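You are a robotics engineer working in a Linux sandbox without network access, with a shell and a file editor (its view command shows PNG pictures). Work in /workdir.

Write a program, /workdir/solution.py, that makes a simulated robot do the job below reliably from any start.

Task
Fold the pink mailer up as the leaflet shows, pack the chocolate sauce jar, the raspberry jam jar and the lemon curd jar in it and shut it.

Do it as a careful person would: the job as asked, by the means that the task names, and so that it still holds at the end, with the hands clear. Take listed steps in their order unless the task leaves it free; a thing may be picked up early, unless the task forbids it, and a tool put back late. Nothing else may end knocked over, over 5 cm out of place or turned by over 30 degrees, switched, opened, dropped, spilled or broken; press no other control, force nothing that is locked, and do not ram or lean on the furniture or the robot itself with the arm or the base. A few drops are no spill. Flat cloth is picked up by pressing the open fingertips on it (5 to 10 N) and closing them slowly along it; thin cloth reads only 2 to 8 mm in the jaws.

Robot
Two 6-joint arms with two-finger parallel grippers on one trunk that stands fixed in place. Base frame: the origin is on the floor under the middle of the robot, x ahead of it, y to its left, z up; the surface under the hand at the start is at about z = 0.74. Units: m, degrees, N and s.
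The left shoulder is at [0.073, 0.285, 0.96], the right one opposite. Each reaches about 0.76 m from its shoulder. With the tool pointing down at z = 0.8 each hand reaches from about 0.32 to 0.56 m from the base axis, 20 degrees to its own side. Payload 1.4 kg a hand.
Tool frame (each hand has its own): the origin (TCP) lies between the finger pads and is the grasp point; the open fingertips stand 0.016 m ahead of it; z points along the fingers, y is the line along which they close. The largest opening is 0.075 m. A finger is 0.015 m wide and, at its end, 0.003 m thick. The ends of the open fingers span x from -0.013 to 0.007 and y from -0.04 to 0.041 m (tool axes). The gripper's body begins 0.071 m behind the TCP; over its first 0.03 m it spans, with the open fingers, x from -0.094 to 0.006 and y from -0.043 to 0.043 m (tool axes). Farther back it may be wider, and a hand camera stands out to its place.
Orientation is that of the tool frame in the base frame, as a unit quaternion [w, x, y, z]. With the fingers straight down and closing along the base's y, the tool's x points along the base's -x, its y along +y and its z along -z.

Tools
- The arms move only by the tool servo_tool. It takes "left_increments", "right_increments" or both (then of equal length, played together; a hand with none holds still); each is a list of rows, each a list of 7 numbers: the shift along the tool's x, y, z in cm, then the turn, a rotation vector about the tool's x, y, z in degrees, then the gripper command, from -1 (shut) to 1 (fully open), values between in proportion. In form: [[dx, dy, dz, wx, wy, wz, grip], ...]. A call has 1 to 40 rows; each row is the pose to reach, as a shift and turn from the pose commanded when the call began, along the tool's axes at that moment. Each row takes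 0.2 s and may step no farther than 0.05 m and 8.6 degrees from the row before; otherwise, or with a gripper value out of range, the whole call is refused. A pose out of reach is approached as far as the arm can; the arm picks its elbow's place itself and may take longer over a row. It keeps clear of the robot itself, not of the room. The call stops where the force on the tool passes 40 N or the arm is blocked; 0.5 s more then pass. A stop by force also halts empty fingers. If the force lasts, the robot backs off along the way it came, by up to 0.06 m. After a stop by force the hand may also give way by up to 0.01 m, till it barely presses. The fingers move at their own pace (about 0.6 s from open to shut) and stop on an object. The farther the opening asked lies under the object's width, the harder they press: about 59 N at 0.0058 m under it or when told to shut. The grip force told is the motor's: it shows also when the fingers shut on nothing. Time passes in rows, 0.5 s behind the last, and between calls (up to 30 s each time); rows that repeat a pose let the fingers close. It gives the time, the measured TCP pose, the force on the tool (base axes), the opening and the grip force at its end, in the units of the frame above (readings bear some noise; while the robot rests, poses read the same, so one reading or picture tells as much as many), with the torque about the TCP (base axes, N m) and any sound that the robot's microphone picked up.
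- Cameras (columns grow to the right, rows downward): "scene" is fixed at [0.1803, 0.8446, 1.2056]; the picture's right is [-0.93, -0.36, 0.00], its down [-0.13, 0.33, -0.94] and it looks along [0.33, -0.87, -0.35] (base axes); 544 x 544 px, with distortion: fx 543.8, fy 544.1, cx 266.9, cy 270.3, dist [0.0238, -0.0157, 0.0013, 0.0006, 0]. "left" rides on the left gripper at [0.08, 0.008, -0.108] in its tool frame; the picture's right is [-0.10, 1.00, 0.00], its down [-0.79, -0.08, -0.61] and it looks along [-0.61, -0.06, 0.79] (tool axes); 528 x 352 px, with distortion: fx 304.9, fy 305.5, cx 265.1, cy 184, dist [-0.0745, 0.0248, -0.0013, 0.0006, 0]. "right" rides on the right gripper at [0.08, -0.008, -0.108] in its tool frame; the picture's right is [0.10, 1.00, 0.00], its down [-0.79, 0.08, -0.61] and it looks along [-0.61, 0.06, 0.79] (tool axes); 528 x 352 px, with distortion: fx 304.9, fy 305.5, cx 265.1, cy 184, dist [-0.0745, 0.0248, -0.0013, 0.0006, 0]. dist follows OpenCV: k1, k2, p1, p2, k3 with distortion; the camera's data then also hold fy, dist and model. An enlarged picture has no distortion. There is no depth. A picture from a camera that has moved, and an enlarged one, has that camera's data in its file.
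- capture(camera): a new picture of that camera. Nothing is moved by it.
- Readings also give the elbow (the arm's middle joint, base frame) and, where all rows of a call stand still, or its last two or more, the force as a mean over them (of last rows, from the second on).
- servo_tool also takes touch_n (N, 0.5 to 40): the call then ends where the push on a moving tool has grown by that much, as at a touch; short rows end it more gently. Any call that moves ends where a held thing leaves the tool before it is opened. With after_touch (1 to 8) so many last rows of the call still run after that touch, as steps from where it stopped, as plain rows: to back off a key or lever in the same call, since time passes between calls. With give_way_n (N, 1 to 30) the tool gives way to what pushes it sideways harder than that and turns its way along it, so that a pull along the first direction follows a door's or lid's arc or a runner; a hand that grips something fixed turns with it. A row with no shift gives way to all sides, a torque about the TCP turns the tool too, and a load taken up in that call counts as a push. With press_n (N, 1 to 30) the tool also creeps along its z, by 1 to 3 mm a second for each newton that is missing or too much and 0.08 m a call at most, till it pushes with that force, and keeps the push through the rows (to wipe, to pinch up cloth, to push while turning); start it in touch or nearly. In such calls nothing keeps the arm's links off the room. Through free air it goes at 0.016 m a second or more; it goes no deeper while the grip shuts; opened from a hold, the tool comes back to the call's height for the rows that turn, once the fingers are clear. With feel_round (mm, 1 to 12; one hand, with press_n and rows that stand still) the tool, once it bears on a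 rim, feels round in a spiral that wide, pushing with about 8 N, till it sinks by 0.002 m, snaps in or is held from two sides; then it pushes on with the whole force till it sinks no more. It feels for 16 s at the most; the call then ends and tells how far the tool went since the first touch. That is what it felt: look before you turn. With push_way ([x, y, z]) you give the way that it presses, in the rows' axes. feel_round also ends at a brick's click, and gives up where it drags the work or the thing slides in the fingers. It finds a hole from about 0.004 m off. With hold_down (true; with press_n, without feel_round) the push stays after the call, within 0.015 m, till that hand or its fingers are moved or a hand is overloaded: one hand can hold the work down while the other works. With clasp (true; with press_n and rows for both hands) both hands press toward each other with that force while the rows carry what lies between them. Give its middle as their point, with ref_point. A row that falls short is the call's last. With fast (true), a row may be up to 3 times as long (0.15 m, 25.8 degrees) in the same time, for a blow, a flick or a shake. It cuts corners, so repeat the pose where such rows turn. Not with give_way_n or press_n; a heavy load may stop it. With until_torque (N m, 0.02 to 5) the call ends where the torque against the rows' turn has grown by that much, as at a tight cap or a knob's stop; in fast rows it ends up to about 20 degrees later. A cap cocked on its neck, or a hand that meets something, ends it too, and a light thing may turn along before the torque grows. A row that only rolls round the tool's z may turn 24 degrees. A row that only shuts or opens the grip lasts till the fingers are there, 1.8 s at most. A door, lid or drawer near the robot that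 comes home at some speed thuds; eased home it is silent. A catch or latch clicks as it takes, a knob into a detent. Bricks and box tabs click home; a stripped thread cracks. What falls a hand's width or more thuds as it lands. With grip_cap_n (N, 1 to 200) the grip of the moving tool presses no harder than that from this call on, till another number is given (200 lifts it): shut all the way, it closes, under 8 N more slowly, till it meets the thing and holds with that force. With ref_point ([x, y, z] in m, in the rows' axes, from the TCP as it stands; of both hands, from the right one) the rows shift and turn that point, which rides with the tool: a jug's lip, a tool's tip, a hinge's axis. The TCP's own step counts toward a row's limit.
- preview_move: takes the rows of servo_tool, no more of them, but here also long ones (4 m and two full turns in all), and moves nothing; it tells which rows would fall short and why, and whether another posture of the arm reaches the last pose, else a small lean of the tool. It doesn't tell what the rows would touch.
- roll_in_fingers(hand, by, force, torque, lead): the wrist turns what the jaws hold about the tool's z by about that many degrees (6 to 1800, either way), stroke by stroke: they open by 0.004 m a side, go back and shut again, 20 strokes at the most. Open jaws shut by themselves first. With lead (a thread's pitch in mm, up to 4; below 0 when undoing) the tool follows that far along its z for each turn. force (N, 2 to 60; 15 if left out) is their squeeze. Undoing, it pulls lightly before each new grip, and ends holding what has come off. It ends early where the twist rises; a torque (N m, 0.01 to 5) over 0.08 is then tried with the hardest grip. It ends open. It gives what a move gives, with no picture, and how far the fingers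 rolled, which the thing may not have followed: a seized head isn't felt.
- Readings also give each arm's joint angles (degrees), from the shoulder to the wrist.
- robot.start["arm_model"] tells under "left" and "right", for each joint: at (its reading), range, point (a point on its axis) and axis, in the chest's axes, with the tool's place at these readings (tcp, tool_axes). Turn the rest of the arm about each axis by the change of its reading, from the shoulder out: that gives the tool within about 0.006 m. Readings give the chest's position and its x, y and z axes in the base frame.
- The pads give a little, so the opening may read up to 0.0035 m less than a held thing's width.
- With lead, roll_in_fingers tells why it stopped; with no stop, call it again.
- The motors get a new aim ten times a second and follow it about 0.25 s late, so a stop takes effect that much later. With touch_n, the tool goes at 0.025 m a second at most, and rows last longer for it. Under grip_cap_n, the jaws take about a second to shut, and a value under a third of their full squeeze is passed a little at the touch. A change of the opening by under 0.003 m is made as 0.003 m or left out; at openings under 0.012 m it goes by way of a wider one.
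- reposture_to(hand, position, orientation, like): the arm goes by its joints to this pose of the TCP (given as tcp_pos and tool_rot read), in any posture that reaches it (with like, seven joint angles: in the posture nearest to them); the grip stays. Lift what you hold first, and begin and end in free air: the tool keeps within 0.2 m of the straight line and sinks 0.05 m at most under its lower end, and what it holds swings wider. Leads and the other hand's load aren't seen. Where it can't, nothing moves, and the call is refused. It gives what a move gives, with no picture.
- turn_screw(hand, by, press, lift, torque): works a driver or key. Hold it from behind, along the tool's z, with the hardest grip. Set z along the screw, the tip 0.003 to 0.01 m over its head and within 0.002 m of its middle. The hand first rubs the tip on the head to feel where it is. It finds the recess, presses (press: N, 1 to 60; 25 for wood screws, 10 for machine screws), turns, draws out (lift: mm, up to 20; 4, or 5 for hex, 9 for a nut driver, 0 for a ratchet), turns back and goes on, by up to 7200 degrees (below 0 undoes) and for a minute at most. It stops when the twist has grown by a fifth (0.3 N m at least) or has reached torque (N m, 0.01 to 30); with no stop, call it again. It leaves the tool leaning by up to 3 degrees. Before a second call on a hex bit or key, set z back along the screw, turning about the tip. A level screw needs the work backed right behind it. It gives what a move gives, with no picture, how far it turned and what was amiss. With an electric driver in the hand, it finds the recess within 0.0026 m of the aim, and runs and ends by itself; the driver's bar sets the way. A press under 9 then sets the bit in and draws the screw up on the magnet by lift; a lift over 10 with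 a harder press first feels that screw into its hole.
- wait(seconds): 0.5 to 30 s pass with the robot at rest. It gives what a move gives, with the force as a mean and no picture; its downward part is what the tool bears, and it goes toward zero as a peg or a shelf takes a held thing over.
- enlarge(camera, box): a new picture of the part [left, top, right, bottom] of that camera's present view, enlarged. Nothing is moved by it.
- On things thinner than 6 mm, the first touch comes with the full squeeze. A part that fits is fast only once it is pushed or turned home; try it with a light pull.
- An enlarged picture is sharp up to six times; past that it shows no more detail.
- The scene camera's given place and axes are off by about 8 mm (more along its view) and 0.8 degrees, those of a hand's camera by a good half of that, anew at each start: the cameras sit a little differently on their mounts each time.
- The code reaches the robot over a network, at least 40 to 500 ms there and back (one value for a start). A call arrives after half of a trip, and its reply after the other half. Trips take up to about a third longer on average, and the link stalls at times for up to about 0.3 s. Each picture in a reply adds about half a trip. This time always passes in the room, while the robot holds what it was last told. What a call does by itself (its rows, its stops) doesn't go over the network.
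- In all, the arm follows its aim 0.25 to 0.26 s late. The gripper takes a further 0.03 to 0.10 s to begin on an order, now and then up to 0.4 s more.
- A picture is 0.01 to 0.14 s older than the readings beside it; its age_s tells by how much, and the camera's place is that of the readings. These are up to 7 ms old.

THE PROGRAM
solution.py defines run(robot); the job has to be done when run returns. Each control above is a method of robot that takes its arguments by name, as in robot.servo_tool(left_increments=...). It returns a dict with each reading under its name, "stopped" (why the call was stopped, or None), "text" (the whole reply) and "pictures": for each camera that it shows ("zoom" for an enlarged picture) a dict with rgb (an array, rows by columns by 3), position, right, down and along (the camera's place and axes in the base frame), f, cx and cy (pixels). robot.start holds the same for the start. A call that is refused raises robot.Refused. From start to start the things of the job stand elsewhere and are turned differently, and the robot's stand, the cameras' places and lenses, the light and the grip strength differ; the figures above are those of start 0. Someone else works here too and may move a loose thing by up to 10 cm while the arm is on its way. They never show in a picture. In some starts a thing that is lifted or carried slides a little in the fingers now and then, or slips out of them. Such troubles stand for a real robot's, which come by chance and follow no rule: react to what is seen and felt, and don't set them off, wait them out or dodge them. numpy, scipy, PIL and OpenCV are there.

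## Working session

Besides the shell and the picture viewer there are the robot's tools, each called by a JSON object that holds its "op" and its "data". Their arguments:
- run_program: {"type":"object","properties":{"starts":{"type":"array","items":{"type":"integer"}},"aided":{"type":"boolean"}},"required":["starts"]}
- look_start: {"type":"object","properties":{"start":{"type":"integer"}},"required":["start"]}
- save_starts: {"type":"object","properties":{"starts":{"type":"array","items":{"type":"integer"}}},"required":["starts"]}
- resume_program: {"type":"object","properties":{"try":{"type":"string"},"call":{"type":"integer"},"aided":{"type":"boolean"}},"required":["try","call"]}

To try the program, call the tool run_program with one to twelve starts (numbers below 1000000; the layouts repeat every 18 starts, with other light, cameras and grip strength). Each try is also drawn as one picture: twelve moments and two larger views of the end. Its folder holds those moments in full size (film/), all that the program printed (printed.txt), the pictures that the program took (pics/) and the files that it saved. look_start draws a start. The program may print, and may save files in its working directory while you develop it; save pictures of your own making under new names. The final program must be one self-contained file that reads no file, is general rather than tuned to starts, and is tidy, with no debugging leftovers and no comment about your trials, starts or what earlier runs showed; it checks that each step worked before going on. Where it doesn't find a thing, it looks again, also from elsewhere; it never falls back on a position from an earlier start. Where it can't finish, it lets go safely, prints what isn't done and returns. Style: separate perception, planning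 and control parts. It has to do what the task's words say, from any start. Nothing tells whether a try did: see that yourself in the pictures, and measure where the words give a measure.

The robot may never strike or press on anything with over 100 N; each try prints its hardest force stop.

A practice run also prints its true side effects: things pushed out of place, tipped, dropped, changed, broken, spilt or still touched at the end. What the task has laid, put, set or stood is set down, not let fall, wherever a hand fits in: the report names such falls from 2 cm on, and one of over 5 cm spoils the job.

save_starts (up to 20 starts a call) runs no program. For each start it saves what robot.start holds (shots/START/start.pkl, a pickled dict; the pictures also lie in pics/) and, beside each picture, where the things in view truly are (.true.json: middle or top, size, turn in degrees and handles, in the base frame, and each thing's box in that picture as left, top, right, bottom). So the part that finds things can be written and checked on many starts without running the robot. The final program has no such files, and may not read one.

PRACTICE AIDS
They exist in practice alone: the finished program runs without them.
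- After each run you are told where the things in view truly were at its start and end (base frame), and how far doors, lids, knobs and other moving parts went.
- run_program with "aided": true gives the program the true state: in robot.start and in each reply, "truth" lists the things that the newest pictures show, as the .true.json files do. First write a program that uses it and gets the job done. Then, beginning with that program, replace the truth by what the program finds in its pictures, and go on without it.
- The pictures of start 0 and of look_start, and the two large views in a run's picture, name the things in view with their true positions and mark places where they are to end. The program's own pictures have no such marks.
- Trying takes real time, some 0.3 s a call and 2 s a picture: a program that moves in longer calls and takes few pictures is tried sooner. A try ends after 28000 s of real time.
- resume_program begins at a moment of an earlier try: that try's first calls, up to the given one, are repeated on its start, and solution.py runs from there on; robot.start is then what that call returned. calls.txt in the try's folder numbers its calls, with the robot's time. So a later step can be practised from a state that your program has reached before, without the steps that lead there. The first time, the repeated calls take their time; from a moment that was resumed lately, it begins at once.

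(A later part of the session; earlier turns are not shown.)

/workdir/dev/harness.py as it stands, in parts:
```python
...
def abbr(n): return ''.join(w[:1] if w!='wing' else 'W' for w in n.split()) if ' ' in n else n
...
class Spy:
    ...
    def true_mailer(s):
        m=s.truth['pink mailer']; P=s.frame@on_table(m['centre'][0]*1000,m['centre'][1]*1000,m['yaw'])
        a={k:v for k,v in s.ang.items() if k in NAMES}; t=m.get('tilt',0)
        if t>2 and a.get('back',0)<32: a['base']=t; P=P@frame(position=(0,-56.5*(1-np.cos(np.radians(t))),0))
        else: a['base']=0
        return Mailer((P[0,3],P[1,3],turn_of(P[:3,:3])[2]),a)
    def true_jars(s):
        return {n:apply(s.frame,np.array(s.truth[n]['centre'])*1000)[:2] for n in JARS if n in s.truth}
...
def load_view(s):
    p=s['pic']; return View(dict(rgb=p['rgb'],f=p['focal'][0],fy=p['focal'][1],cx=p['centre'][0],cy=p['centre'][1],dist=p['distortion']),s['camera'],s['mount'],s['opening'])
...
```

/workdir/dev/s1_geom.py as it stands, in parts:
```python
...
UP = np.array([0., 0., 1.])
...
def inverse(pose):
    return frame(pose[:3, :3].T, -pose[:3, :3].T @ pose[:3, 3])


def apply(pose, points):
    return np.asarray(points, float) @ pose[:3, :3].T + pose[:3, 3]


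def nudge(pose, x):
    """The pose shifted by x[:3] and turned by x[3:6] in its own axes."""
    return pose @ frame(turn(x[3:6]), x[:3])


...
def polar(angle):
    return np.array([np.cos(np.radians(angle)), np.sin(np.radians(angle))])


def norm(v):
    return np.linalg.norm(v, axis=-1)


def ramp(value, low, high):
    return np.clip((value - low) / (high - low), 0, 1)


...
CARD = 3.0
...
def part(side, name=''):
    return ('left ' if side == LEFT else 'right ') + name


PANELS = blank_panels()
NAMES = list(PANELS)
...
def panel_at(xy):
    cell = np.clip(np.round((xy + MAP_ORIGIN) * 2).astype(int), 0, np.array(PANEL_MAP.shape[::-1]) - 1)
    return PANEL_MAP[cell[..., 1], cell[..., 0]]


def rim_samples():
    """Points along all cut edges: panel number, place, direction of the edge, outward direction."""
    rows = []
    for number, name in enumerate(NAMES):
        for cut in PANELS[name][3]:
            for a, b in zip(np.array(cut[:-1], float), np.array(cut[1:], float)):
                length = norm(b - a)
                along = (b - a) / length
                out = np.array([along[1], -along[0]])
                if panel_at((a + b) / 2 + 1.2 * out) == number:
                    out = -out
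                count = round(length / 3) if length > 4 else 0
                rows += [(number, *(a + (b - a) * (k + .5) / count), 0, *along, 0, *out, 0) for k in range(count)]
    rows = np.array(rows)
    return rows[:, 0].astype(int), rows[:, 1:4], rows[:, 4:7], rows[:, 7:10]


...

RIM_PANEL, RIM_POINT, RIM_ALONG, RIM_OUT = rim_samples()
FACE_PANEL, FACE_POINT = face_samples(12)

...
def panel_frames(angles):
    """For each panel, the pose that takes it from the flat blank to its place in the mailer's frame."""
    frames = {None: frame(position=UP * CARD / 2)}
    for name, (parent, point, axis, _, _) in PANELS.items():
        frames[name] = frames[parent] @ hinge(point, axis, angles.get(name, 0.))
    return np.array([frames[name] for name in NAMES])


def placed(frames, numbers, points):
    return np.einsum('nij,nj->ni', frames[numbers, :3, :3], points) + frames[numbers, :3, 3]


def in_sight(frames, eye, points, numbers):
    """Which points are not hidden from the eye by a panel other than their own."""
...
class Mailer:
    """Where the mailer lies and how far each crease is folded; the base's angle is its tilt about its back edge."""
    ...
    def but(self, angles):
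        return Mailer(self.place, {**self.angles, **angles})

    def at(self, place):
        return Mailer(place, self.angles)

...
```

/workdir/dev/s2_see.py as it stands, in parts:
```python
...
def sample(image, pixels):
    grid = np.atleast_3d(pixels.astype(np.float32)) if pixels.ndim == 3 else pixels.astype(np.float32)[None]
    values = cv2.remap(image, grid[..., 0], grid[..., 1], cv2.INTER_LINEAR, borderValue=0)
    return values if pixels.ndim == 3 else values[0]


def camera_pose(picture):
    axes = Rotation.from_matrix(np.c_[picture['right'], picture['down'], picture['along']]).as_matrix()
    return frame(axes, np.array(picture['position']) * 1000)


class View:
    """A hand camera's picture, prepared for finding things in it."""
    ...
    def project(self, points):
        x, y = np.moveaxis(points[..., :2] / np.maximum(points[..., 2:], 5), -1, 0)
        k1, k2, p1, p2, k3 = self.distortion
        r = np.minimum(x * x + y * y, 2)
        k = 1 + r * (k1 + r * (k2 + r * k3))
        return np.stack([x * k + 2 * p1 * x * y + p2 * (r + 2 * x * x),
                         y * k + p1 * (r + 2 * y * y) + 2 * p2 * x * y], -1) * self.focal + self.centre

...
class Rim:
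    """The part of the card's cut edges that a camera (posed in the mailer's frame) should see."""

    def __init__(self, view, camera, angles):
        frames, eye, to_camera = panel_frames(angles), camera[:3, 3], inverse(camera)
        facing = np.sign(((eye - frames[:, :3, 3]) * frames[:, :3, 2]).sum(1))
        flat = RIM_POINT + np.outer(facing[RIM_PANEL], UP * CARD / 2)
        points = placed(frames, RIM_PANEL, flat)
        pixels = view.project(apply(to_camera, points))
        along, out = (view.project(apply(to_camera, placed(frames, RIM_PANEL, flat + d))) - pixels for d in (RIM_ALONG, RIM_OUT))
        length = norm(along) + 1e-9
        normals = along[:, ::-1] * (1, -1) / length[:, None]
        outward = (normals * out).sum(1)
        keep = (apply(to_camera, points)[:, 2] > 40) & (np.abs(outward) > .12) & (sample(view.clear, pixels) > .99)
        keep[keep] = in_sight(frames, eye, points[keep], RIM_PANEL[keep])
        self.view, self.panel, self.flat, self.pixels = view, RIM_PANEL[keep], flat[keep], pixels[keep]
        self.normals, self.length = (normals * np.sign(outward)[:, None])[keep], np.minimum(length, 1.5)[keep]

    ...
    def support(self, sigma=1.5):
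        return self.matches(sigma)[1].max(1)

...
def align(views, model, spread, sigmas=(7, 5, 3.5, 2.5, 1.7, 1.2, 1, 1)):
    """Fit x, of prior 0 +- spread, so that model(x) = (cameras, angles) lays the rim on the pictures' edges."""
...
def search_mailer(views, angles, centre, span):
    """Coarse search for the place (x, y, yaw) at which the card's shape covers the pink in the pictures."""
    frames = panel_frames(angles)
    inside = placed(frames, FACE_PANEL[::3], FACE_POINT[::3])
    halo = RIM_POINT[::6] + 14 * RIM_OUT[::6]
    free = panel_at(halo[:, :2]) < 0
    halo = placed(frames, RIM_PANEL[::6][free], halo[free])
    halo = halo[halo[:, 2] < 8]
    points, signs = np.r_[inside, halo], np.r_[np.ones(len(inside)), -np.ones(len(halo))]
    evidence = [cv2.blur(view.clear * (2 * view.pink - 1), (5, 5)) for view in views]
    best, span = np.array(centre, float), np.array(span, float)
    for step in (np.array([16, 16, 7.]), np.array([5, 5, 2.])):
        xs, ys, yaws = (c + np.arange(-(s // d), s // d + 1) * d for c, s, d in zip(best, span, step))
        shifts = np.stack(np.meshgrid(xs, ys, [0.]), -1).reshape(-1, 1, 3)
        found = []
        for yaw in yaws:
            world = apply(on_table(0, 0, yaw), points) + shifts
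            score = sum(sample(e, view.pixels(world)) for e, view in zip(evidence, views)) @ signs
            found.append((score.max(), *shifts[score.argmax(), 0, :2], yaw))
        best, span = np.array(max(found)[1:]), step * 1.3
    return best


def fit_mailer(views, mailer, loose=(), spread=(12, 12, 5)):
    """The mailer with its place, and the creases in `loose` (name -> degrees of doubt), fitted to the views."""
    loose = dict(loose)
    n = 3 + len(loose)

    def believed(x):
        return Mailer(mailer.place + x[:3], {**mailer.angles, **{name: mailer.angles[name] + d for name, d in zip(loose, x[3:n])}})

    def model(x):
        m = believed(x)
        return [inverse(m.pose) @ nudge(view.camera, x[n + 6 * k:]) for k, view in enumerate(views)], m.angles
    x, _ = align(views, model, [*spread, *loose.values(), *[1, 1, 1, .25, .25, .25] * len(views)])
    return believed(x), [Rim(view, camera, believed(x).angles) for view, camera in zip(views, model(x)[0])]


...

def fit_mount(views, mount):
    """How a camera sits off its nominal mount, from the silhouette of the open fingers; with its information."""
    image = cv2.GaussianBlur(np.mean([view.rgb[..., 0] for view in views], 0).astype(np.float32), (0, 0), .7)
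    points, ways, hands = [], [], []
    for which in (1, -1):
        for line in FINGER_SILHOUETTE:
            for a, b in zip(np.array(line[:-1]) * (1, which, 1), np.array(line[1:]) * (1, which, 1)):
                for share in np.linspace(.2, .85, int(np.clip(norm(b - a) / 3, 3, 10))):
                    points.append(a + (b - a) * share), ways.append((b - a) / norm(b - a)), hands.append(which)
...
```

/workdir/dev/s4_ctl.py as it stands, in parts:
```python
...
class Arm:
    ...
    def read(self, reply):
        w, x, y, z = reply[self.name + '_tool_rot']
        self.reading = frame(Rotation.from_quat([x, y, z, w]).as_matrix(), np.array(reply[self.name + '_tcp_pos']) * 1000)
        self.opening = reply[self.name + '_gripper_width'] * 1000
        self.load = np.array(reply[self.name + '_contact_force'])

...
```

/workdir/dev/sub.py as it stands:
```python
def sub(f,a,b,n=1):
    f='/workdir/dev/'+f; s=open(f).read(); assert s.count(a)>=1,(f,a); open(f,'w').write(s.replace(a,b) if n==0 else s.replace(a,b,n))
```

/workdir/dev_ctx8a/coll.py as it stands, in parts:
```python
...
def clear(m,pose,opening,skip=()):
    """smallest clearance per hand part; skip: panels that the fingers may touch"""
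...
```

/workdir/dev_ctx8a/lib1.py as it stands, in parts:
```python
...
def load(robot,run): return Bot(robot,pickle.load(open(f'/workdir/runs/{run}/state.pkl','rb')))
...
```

View /workdir/w/a.png

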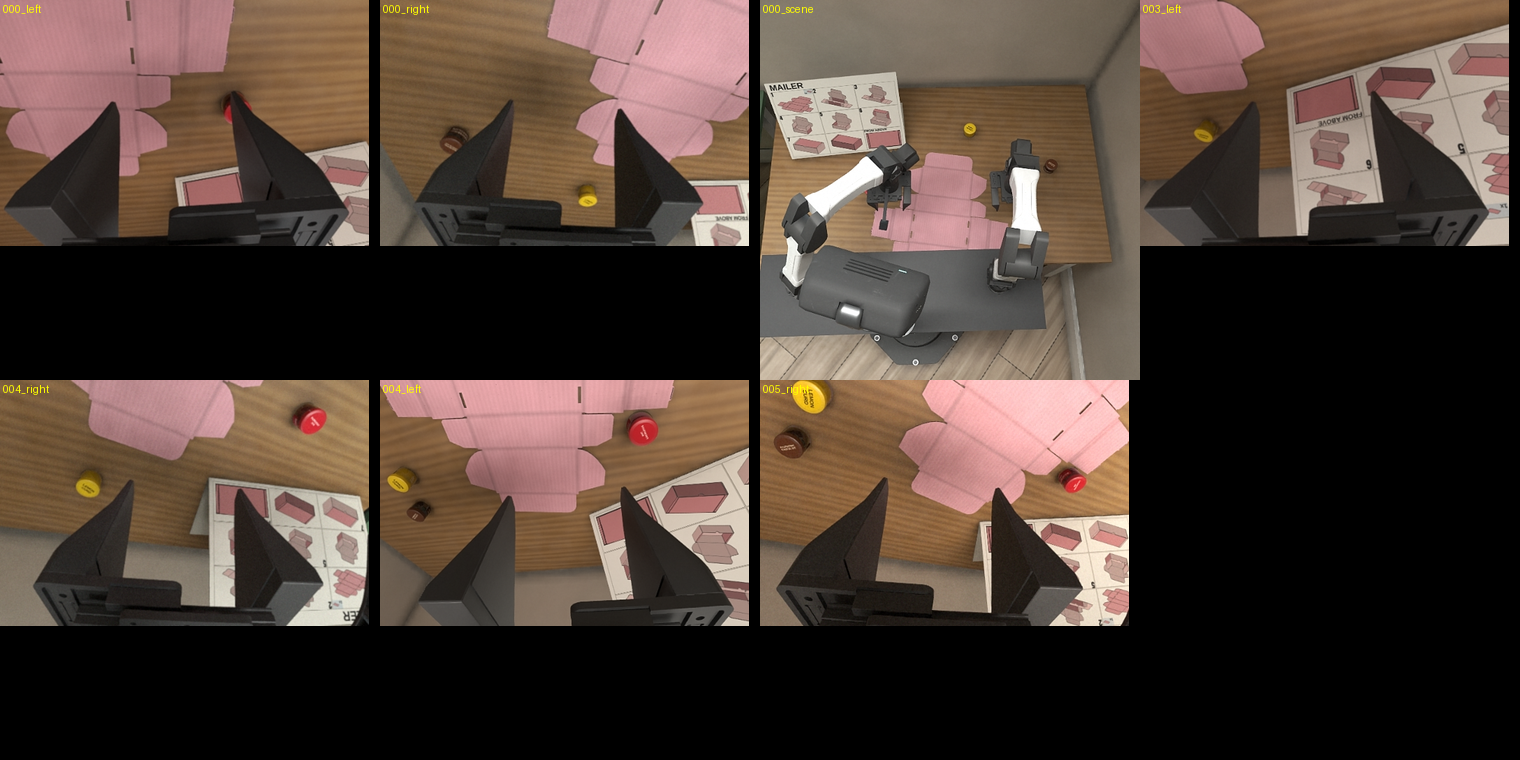

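```bash
cd /workdir; cat > dev/data.py <<'E'
"""Development only: saved shots with their truth."""
import sys; sys.path.insert(0,'/workdir/dev')
from harness import *
import glob
def truth_of(s):
    spy=Spy.__new__(Spy); spy.truth,spy.ang,spy.frame=s['truth'],s['ang'],s['frame']
    return spy.true_mailer(),spy.true_jars()
def shots(run,ck): return pickle.load(open(f'/workdir/runs/{run}/shots_{ck}.pkl','rb'))
def cks(run): return sorted(int(re.search(r'shots_(\d+)',f)[1]) for f in glob.glob(f'/workdir/runs/{run}/shots_*.pkl'))
def draw(v,m,camera=None,rim=None,scale=1):
    im=cv2.resize(v.rgb,None,fx=scale,fy=scale,interpolation=cv2.INTER_CUBIC).copy()
    rim=rim or Rim(v,inverse(m.pose)@(v.camera if camera is None else camera),m.angles)
    for p,s in zip(rim.pixels,rim.support()): cv2.circle(im,tuple(int(round(c)) for c in (p+.5)*scale-.5),1,(0,200,0) if s>.2 else (0,0,255),-1)
    return im
def sheet(ims,cols,name='a',scale=1):
    ims=[cv2.resize(i,None,fx=scale,fy=scale,interpolation=cv2.INTER_AREA) for i in ims]; ims+=[ims[0]*0]*(-len(ims)%cols)
    cv2.imwrite(f'/workdir/w/{name}.png',np.vstack([np.hstack(ims[i:i+cols]) for i in range(0,len(ims),cols)])[...,::-1])
E
cd dev; python - <<'E'
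from data import *
ims=[]
for run,ck in (('057_start14',188),('057_start14',392),('057_start14',471),('058_start14',574)):
    S=shots(run,ck)[-4:]; m,_=truth_of(S[-1])
    ims+=[draw(load_view(s),m) for s in S]
sheet(ims,4,scale=.9)
E
```

```text
(no output)
```

View /workdir/w/a.png

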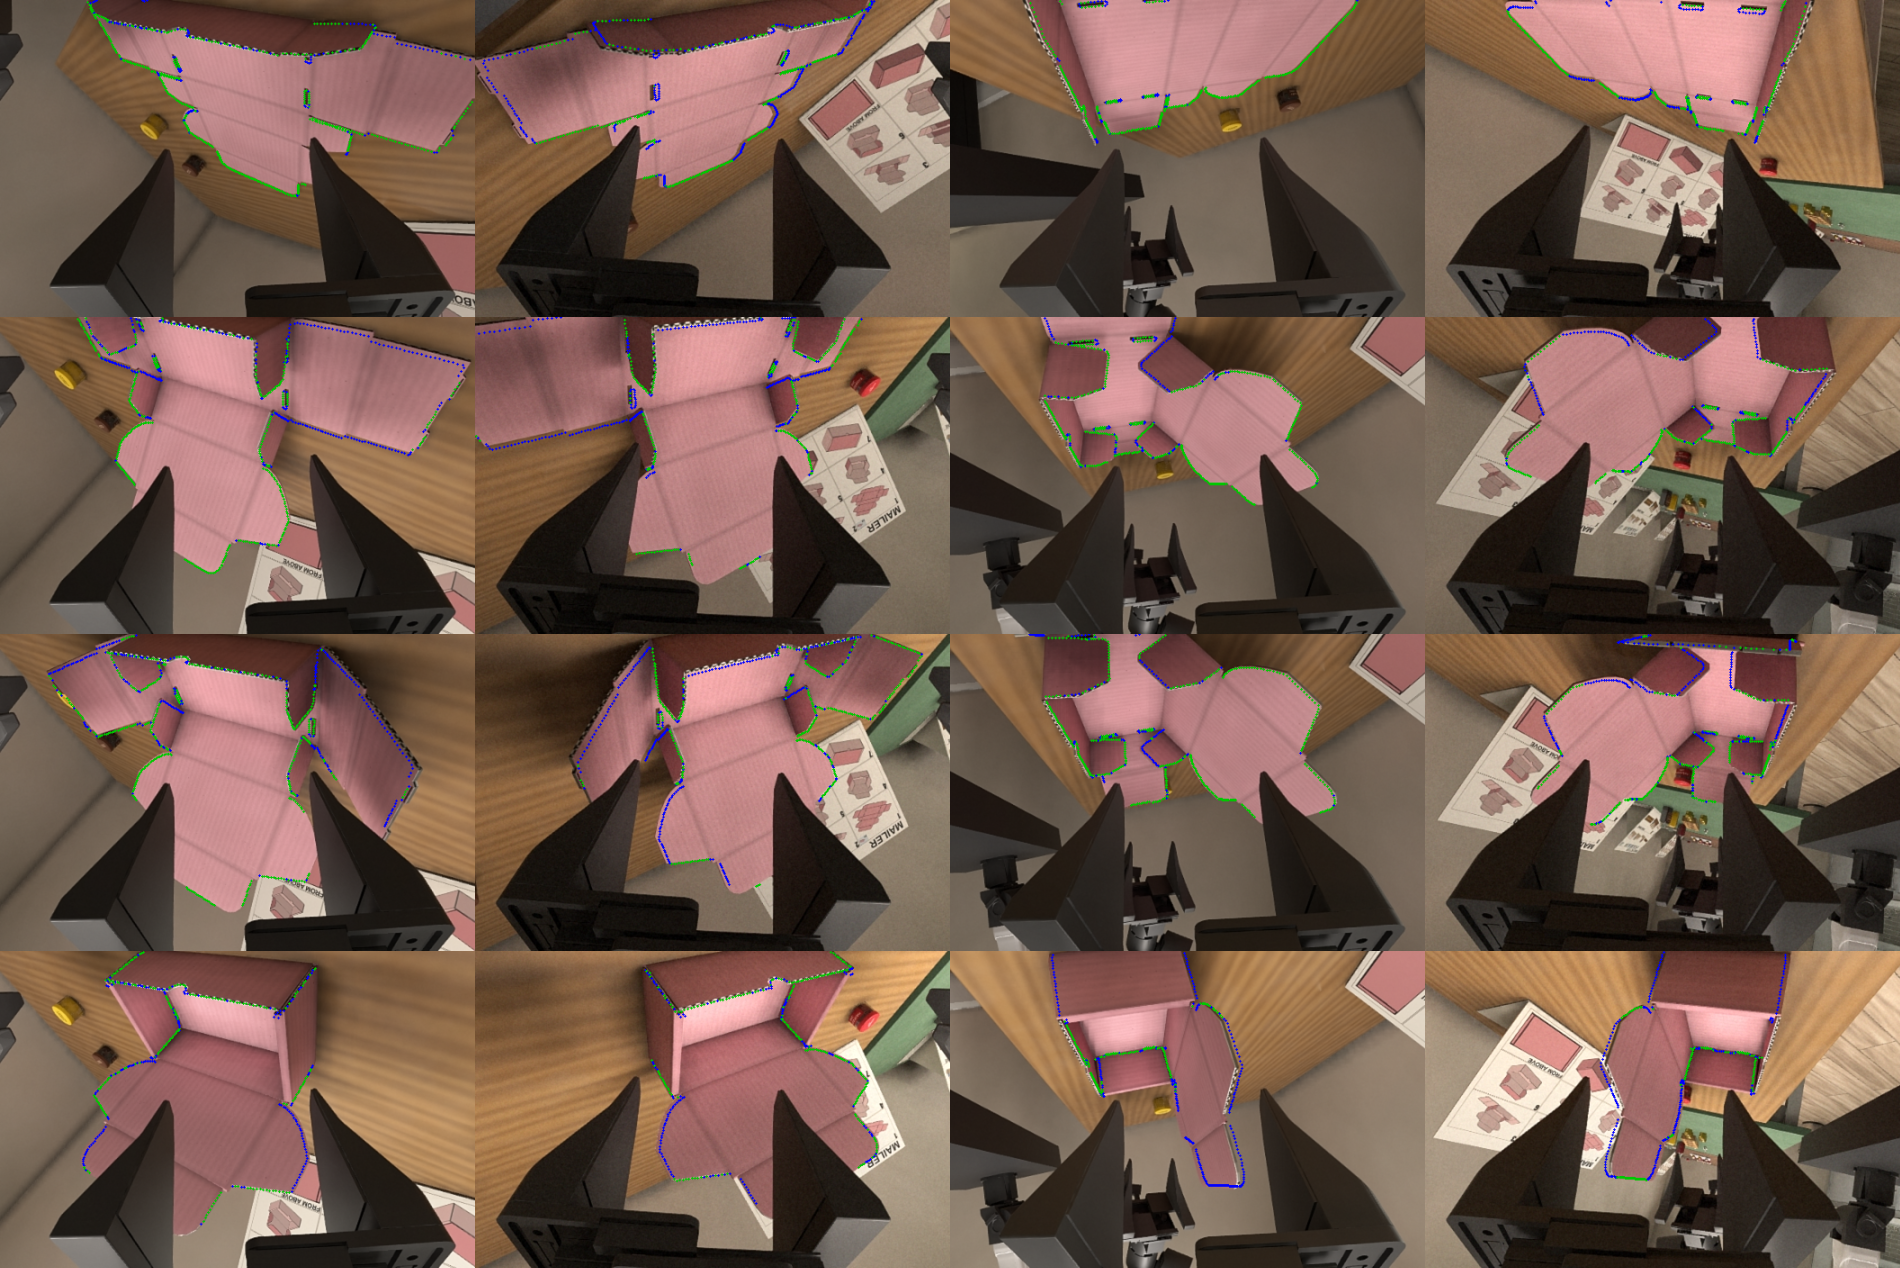

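```bash
cd /workdir/dev; python - <<'E'
from sub import sub
sub('s1_geom.py','''def rim_samples():
    """Points along all cut edges: panel number, place, direction of the edge, outward direction."""
    rows = []
    for number, name in enumerate(NAMES):
        for cut in PANELS[name][3]:
''','''def rim_samples():
    """Points along all edges: panel number, that of the panel hinged there or -1, place, direction, outward direction."""
    rows = []
    for number, (parent, point, axis, cuts, outline) in enumerate(PANELS.values()):
        crease = [corner for corner in outline if abs(np.subtract(corner, point) @ np.abs(axis)[::-1]) < .1]
        for cut, other in [(cut, -1) for cut in cuts] + ([(crease, NAMES.index(parent))] if parent else []):
''')
sub('s1_geom.py','''                rows += [(number, *(a + (b - a) * (k + .5) / count), 0, *along, 0, *out, 0) for k in range(count)]
    rows = np.array(rows)
    return rows[:, 0].astype(int), rows[:, 1:4], rows[:, 4:7], rows[:, 7:10]
''','''                rows += [(number, other, *(a + (b - a) * (k + .5) / count + out * (other >= 0)), 0, *along, 0, *out, 0) for k in range(count)]
    rows = np.array(rows)
    return *rows[:, :2].T.astype(int), rows[:, 2:5], rows[:, 5:8], rows[:, 8:11]


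def outline_samples():
    outlines = [np.array([(*corner, 0) for corner in panel[4]]) for panel in PANELS.values()]
    outlines = [np.concatenate([np.linspace(a, b, int(norm(b - a) / 30) + 1, endpoint=False) for a, b in zip(o, np.roll(o, -1, 0))])
                for o in outlines]
    return np.repeat(np.arange(len(outlines)), [len(o) for o in outlines]), np.concatenate(outlines)
''')
sub('s1_geom.py','''RIM_PANEL, RIM_POINT, RIM_ALONG, RIM_OUT = rim_samples()
''','''RIM_PANEL, RIM_NEIGHBOUR, RIM_POINT, RIM_ALONG, RIM_OUT = rim_samples()
OUTLINE_PANEL, OUTLINE_POINT = outline_samples()
''')
sub('s2_see.py','''        flat = RIM_POINT + np.outer(facing[RIM_PANEL], UP * CARD / 2)
''','''        flat = RIM_POINT + np.outer(np.where(RIM_NEIGHBOUR < 0, facing[RIM_PANEL], -.7), UP * CARD / 2)
''')
sub('s2_see.py','''        keep[keep] = in_sight(''','''        bent = np.array([abs(angles.get(name, 0)) > 25 for name in NAMES])
        keep &= (RIM_NEIGHBOUR < 0) | bent[RIM_PANEL] & (facing[RIM_PANEL] != facing[RIM_NEIGHBOUR])
        keep[keep] = in_sight(''')
sub('s2_see.py','''    """The part of the card's cut edges that''','''    """The part of the card's cut edges and folded corners that''')
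s=open('s2_see.py').read()
a=s.index('def fit_mailer'); b=s.index('def fit_mount')
s=s[:a]+'''class Fit:
    """A state of the mailer, the cameras' poses in its frame, and how well they explain the views."""

    def __init__(self, views, mailer, cameras=None, sigma=1.5):
        self.views, self.mailer = views, mailer
        self.cameras = cameras or [inverse(mailer.pose) @ view.camera for view in views]
        outline = placed(panel_frames(mailer.angles), OUTLINE_PANEL, OUTLINE_POINT)
        edges, rim_length, pink, area = 0, 0, 0, 0
        for view, camera in zip(views, self.cameras):
            rim = Rim(view, camera, mailer.angles)
            edges, rim_length = edges + rim.length @ ramp(rim.support(sigma), .05, .35), rim_length + rim.length.sum()
            pixels, shape = np.round(view.project(apply(inverse(camera), outline))).astype(np.int32), np.zeros(view.pink.shape, np.uint8)
            for number in range(len(NAMES)):
                cv2.fillPoly(shape, [pixels[OUTLINE_PANEL == number]], 1)
            seen = shape * view.clear
            pink, area = pink + (seen * view.pink).sum(), area + seen.sum()
        self.agreement, self.cover = edges / (rim_length + 20), pink / (area + 500)
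        self.score = edges - .4 * rim_length + (2 * pink - area) / 50

    @property
    def sound(self):
        return self.agreement > .6 and self.cover > .85

    def refined(self, loose, spread=(12, 12, 5)):
        """With the place, the cameras and the creases in `loose` (name -> degrees of doubt) laid on the edges."""
        start, n = self.mailer, 3 + len(loose)

        def believed(x):
            return Mailer(start.place + x[:3], {**start.angles, **{name: start.angles[name] + d for name, d in zip(loose, x[3:n])}})

        def model(x):
            m = believed(x)
            return [inverse(m.pose) @ nudge(view.camera, x[n + 6 * k:]) for k, view in enumerate(self.views)], m.angles
        x, _ = align(self.views, model, [*spread, *loose.values(), *[1, 1, 1, .25, .25, .25] * len(self.views)])
        return Fit(self.views, believed(x), model(x)[0])

    def scanned(self, names):
        """With the named creases at the angles, of all that they can take, that score best."""
        mailer = self.mailer
        for group, (low, high) in CREASE_RANGES.items():
            if group[0] in names:
                states = [mailer] + [mailer.but(dict.fromkeys(group, a) | ({'base': a * (a < 28)} if 'back' in group else {}))
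                                     for a in np.arange(low, high, 6. / len(group))]
                mailer = max(states, key=lambda state: Fit(self.views, state, self.cameras, 3.5).score)
        return Fit(self.views, mailer, self.cameras)


CREASE_RANGES = {('front',): (0, 100), ('back',): (0, 100), ('lid',): (-42, 95), ('tuck',): (0, 110)} | {
    tuple(part(side, name) for name in group): limits for side in BOTH for group, limits in (
        (['outer wall'], (0, 95)), (['wall top', 'inner wall'], (0, 92)), (['front ear'], (-12, 120)), (['back ear'], (-12, 120)),
        (['wing'], (0, 120)))}


def recognise(views, mailer, doubts):
    """The state that best explains the views, from a guess in which the creases in `doubts` may be far off."""
    def polish(fit):
        angles = fit.mailer.angles
        return fit.refined({name: 6 if name in doubts else 3 for name in NAMES if angles[name] or name in doubts})

    def better(*fits):
        return max(fits, key=lambda fit: fit.score)
    best = polish(Fit(views, mailer))
    for names, span in ((doubts, (32, 32, 14)), (NAMES, (130, 130, 42)), (NAMES, (32, 32, 14))):
        if not best.sound:
            guess = mailer if names is doubts else best.mailer
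            best = better(best, polish(Fit(views, guess.at(search_mailer(views, guess.angles, guess.place, span)))))
        scanned = best.scanned(names)
        if scanned.mailer is not best.mailer:
            best = better(best, polish(scanned))
        if best.sound:
            break
    return best


'''+s[b:]
s=s.replace('''    halo = RIM_POINT[::6] + 14 * RIM_OUT[::6]
    free = panel_at(halo[:, :2]) < 0
    halo = placed(frames, RIM_PANEL[::6][free], halo[free])
''','''    halo = RIM_POINT[::6] + 14 * RIM_OUT[::6]
    free = panel_at(halo[:, :2]) < 0
    halo = placed(frames, RIM_PANEL[::6][free], halo[free])
''')
open('s2_see.py','w').write(s)
E
cat > ev.py <<'E'
from data import *
import time
def sets(runs):
    for run in runs:
        for ck in cks(run):
            S=shots(run,ck)
            if len(S)>=4 and S[-1]['believed'] is not None and not any(w in S[-1]['tag'] for w in('room','calib')): yield run,ck,S[-4:]
def errs(m,t):
    d={k:m.angles[k]-t.angles[k] for k in NAMES}
    for s in BOTH: d[part(s,'inner wall')]+=d.pop(part(s,'wall top'))
    return np.round(m.place-t.place,1),' '.join('%s%+.0f'%(abbr(k),v) for k,v in d.items() if abs(v)>3.5)
if __name__=='__main__':
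  for run,ck,S in sets(sys.argv[1:]):
    V=[load_view(s) for s in S]; t,_=truth_of(S[-1]); b=Mailer(*S[-1]['believed']); t0=time.time()
    f=recognise(V,b,S[-1]['doubts'])
    print(run[-2:],ck,S[-1]['tag'][:24].ljust(24),'%.2f %.2f %4.0f %4.1fs'%(f.agreement,f.cover,f.score,time.time()-t0),*errs(f.mailer,t),flush=True)
E
export OMP_NUM_THREADS=1 OPENBLAS_NUM_THREADS=1; (python ev.py 057_start14 058_start14 > /tmp/e1 & python ev.py 057_start1 057_start17 >/tmp/e2; wait); cat /tmp/e1 /tmp/e2
```

```text
14 119 moving the mailer        0.95 0.99 4491  0.5s [-1.3 -0.4 -0.2] 
14 140 moving the mailer        0.95 0.99 4522  0.5s [-1.1 -1.   0.1] 
14 169 lifting the front wall   0.91 0.97 4134  1.4s [-0.8 -0.5 -0.2] 
14 188 folding the front wall   0.91 0.98 4015  1.0s [-1.8 -1.  -0.3] 
14 238 lifting the back wall    0.73 0.97 3165 23.1s [ 3.3 -2.2 -0.6] front+10 rfe+8
14 271 folding the back wall    0.85 0.97 4958  2.8s [-3.1  0.8 -0.1] 
14 294 moving the mailer        0.68 0.98 4668  0.6s [ 0.4  2.1 -0.2] back-6 rfe+7
14 342 folding the right ears   0.87 0.98 5087  3.2s [-3.1  0.  -0.4] 
14 392 folding the left ears    0.87 0.99 5066  3.4s [-3.6 -0.1 -0.2] 
14 423 raising the left outer w 0.85 0.98 4693  1.6s [-2.7  0.1 -0.5] 
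14 439 moving the mailer        0.88 0.97 4878  0.6s [-2.7 -0.3 -0.7] 
14 471 raising the right outer  0.83 0.97 4714  1.8s [-3.1  0.2 -0.9] liw+7
14 525 locking the right inner  0.80 0.95 4244  5.3s [-2.8 -0.9 -0.8] lid-4
14 583 locking the right inner  0.82 0.98 4724  5.1s [-2.8 -0.7 -0.8] lid-4
14 646 locking the right inner  0.76 0.98 4708  5.0s [-2.  -0.6 -0. ] rbe-6
14 524 locking the right inner  0.83 0.98 4383  3.8s [-2.5 -0.7 -0.9] rbe+4
14 574 locking the left inner w 0.86 0.98 3805  3.7s [-2.5 -1.  -0.1] 
t1 112 moving the mailer        0.93 0.99 4356  0.5s [-1.1 -0.2  0.3] 
t1 135 moving the mailer        0.92 0.98 4301  0.5s [-1.4 -0.2 -0.4] 
t1 157 lifting the front wall   0.91 0.98 4343  1.4s [-2.  -0.6  0.4] 
t1 185 lifting the front wall   0.87 0.96 3978  1.0s [-1.8 -0.3 -0.5] 
t1 205 folding the front wall   0.77 0.97 3801  1.0s [-1.7 -1.  -0.2] lfe+7 rfe+7
17 115 moving the mailer        0.96 0.99 4392  0.9s [-0.4  0.2 -0.3] 
17 136 moving the mailer        0.94 0.99 4442  0.5s [-0.1  0.3 -0.4] 
17 159 moving the mailer        0.94 0.99 4470  0.5s [-1.1  0.   0.4] 
17 188 lifting the front wall   0.89 0.99 4421  1.4s [-1.1  0.7  0.3] 
17 200 folding the front wall   0.90 0.99 4393  0.5s [-0.6  0.8  0.3] 
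17 212 folding the front wall   0.89 0.99 4407  0.5s [-0.7  0.6  0.3] 
17 224 folding the front wall   0.88 0.99 4391  0.5s [-0.9  0.5  0.3] 
```

```bash
cd /workdir/dev; python - <<'E'
from data import *
ims=[];crops=[]
for run in ('057_start14','057_start1','057_start17'):
    K=cks(run); S=shots(run,K[1]); 
    if run!='057_start17': ims+=[s['pic']['rgb'] for s in shots(run,K[0])[-4:]]
    for s in shots(run,K[1])+shots(run,K[2])[:1]:
        v=load_view(s); m,J=truth_of(s)
        for n,p in J.items():
            c=v.pixels(np.array([[*p,TABLE+39]]))[0]
            if 30<c[0]<500 and 25<c[1]<300 and sample(v.clear,c[None])[0]>.9:
                im=cv2.resize(cv2.getRectSubPix(v.rgb,(80,80),tuple(c)),None,fx=2,fy=2,interpolation=cv2.INTER_CUBIC)
                for q in v.pixels(np.c_[p+22*polar(np.arange(0,360,30)).T,np.full(12,TABLE+39)]): cv2.circle(im,tuple(int(round(x)) for x in (q-c+40)*2),1,(0,255,255),-1)
                crops.append(im)
sheet(ims,4,'a',.6); sheet(crops[:24],8,'b')
a,b=cv2.imread('../w/a.png'),cv2.imread('../w/b.png'); cv2.imwrite('../w/a.png',np.vstack([a,b[:,:a.shape[1]]]))
E
```

```text
(no output)
```

View /workdir/w/a.png

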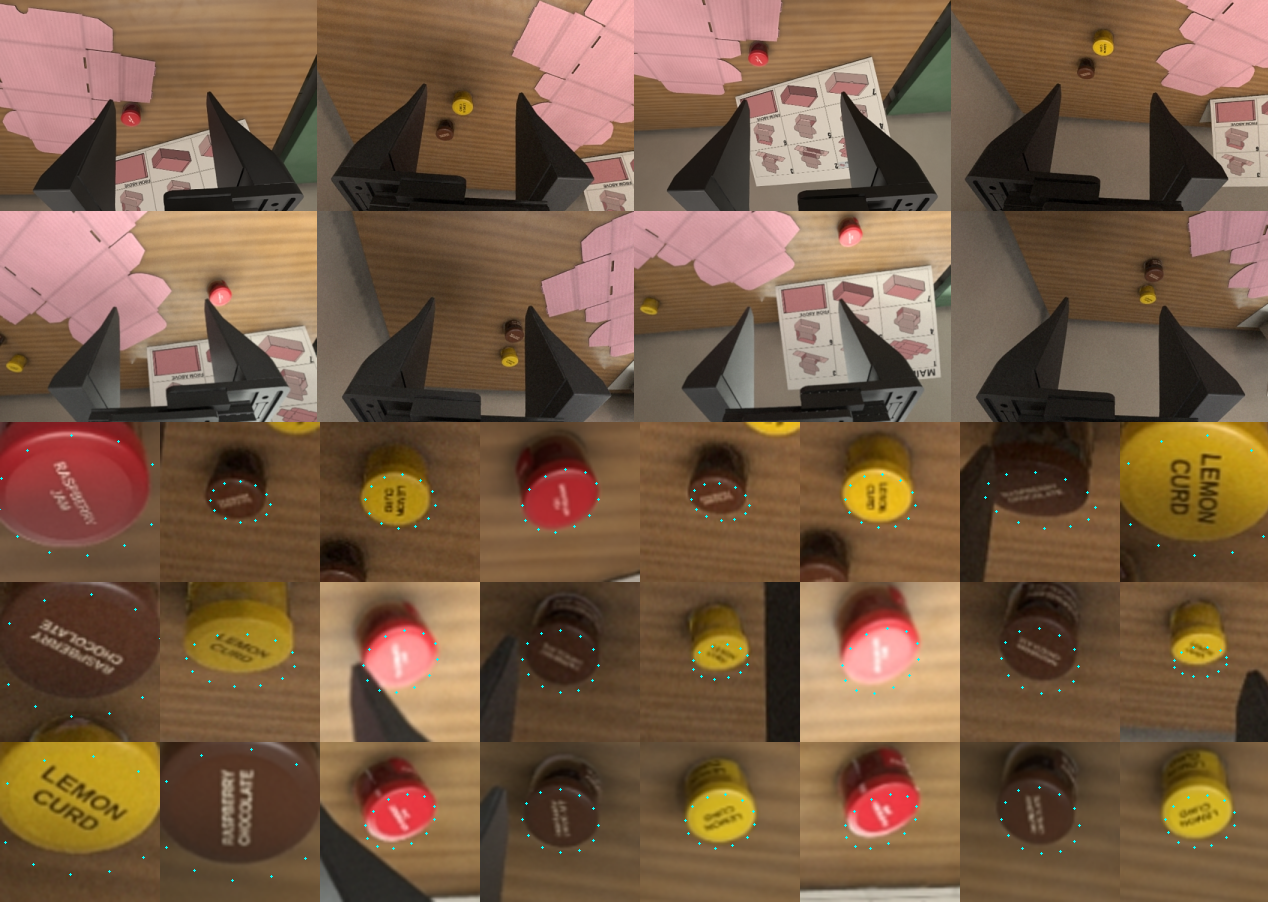

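{"op": "save_starts", "data": {"starts": [100,101,102,103,104,105,106,107,108,109,110,111,112,113,114,115,116,117,118,119]}}

```text
shots/100: start.pkl, pics/000_scene.true.json, pics/000_right.true.json, pics/000_left.true.json
shots/101: start.pkl, pics/000_scene.true.json, pics/000_right.true.json, pics/000_left.true.json
shots/102: start.pkl, pics/000_scene.true.json, pics/000_right.true.json, pics/000_left.true.json
shots/103: start.pkl, pics/000_scene.true.json, pics/000_right.true.json, pics/000_left.true.json
shots/104: start.pkl, pics/000_scene.true.json, pics/000_right.true.json, pics/000_left.true.json
shots/105: start.pkl, pics/000_scene.true.json, pics/000_right.true.json, pics/000_left.true.json
shots/106: start.pkl, pics/000_scene.true.json, pics/000_right.true.json, pics/000_left.true.json
shots/107: start.pkl, pics/000_scene.true.json, pics/000_right.true.json, pics/000_left.true.json
shots/108: start.pkl, pics/000_scene.true.json, pics/000_right.true.json, pics/000_left.true.json
shots/109: start.pkl, pics/000_scene.true.json, pics/000_right.true.json, pics/000_left.true.json
shots/110: start.pkl, pics/000_scene.true.json, pics/000_right.true.json, pics/000_left.true.json
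shots/111: start.pkl, pics/000_scene.true.json, pics/000_right.true.json, pics/000_left.true.json
shots/112: start.pkl, pics/000_scene.true.json, pics/000_right.true.json, pics/000_left.true.json
shots/113: start.pkl, pics/000_scene.true.json, pics/000_right.true.json, pics/000_left.true.json
shots/114: start.pkl, pics/000_scene.true.json, pics/000_right.true.json, pics/000_left.true.json
shots/115: start.pkl, pics/000_scene.true.json, pics/000_right.true.json, pics/000_left.true.json
shots/116: start.pkl, pics/000_scene.true.json, pics/000_right.true.json, pics/000_left.true.json
shots/117: start.pkl, pics/000_scene.true.json, pics/000_right.true.json, pics/000_left.true.json
shots/118: start.pkl, pics/000_scene.true.json, pics/000_right.true.json, pics/000_left.true.json
shots/119: start.pkl, pics/000_scene.true.json, pics/000_right.true.json, pics/000_left.true.json
```

```bash
cd /workdir/dev; cat > /tmp/t2.py <<'E'
import sys; sys.path.insert(0,'/workdir/dev')
from data import *
import json
rows={}
for d in sorted(glob.glob('/workdir/shots/*'),key=lambda d:int(d.split('/')[-1])):
    st=pickle.load(open(d+'/start.pkl','rb'))
    for side in BOTH:
        a=Arm(side,st); p=st['pictures'][a.name]; v=View(p,camera_pose(p),a.mount,75)
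        T={t['name']:t for t in json.load(open(glob.glob(f'{d}/pics/*_{a.name}.true.json')[0]))['things']}
        wood=(v.clear>.5)&(v.blue<-.25)&(v.red>.15)&(v.red+1.5*v.blue<-.1); pk=(v.clear>.5)&(v.pink>.5)
        W=np.array([np.median(c[wood]) for c in (v.red,v.blue,v.light)]); rows.setdefault('wood',[]).append(W)
        if pk.sum()>3000: rows.setdefault('pink',[]).append([np.median(c[pk]) for c in (v.red,v.blue,v.light)])
        for n in JARS:
            if n in T:
                l,t,r,b=T[n]['box']; 
                if r-l<22 or b-t<22: continue
                m=np.zeros(v.red.shape,np.uint8); cv2.circle(m,(int((l+r)/2),int((t+b)/2)),int(min(r-l,b-t)*.27),1,-1); m=m>0
                if v.clear[m].mean()>.95: c=np.array([np.median(c[m]) for c in (v.red,v.blue,v.light)]); rows.setdefault(n,[]).append(c); rows.setdefault(n[:4]+'-wood',[]).append([*(c-W)[:2],c[2]/W[2]])
np.set_printoptions(precision=2)
for k,r in rows.items(): r=np.array(r); print(k.ljust(20),len(r),*(np.percentile(r[:,i],[0,10,50,90,100]) for i in range(3)))
E
python /tmp/t2.py
```

```text
Traceback (most recent call last):
  File "/tmp/t2.py", line 15, in <module>
    l,t,r,b=T[n]['box'];
            ~~~~^^^^^^^
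KeyError: 'box'
```

```bash
cd /workdir/dev; python -c "
import json,glob
T=json.load(open(glob.glob('/workdir/shots/100/pics/*_left.true.json')[0]));print([t for t in T['things'] if 'jar' in t['name']][:1])"; sed -i "s/T\[n\]\['box'\]/[v for k,v in T[n].items() if 'box' in k or 'pix' in k][0]/" /tmp/t2.py; python /tmp/t2.py
```

```text
[{'name': 'chocolate sauce jar', 'centre': [0.477, -0.53, 0.759], 'size': [0.044, 0.044, 0.039], 'yaw': -128.0, 'tilt': 0, 'foot_top_z': [0.74, 0.779]}]Traceback (most recent call last):
  File "/tmp/t2.py", line 15, in <module>
    l,t,r,b=[v for k,v in T[n].items() if 'box' in k or 'pix' in k][0];
            ~~~~~~~~~~~~~~~~~~~~~~~~~~~~~~~~~~~~~~~~~~~~~~~~~~~~~~~^^^
IndexError: list index out of range
```

```bash
cd /workdir/dev; python -c "
import json,glob
T=json.load(open(glob.glob('/workdir/shots/100/pics/*_left.true.json')[0]));print({k:(v if k!='things' else 0) for k,v in T.items()}.keys(), set(k for t in T['things'] for k in t)); print(str({k:v for k,v in T.items() if k!='things'})[:600])"
```

```text
dict_keys(['time_s', 'things']) {'moves', 'handles', 'axis', 'now', 'centre', 'tilt', 'foot_top_z', 'top', 'shut_open', 'name', 'size', 'pivot', 'box', 'yaw'}
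{'time_s': 0.0}
```

```bash
cd /workdir/dev; sed -i "s/if n in T:/if 'box' in T.get(n,{}):/" /tmp/t2.py; python /tmp/t2.py
```

```text
wood                 76 [0.17 0.21 0.25 0.3  0.35] [-0.47 -0.43 -0.38 -0.33 -0.31] [ 69.87  85.62 116.65 140.   177.2 ]
pink                 72 [0.08 0.25 0.29 0.33 0.39] [-0.04 -0.02  0.02  0.07  0.12] [127.77 146.57 171.63 207.72 247.06]
lemon curd jar       41 [0.06 0.13 0.23 0.3  0.36] [-1.71 -1.61 -1.49 -1.15 -0.78] [ 64.2   79.85 107.97 158.53 185.71]
lemo-wood            41 [-0.19 -0.1  -0.04  0.06  0.11] [-1.25 -1.21 -1.11 -0.76 -0.43] [0.54 0.61 1.16 1.42 1.52]
chocolate sauce jar  42 [0.28 0.35 0.4  0.46 0.5 ] [-0.39 -0.34 -0.31 -0.23 -0.21] [ 29.99  34.5   47.53  77.4  129.1 ]
choc-wood            42 [-0.    0.1   0.15  0.18  0.22] [-0.    0.05  0.08  0.12  0.15] [0.27 0.29 0.4  0.71 0.73]
raspberry jam jar    28 [0.3  0.68 1.06 1.22 1.33] [-0.17 -0.04  0.03  0.08  0.11] [ 41.19  63.18 121.42 165.37 209.53]
rasp-wood            28 [-0.02  0.42  0.82  0.98  1.04] [0.23 0.36 0.41 0.44 0.47] [0.49 0.67 0.94 1.48 1.64]
```

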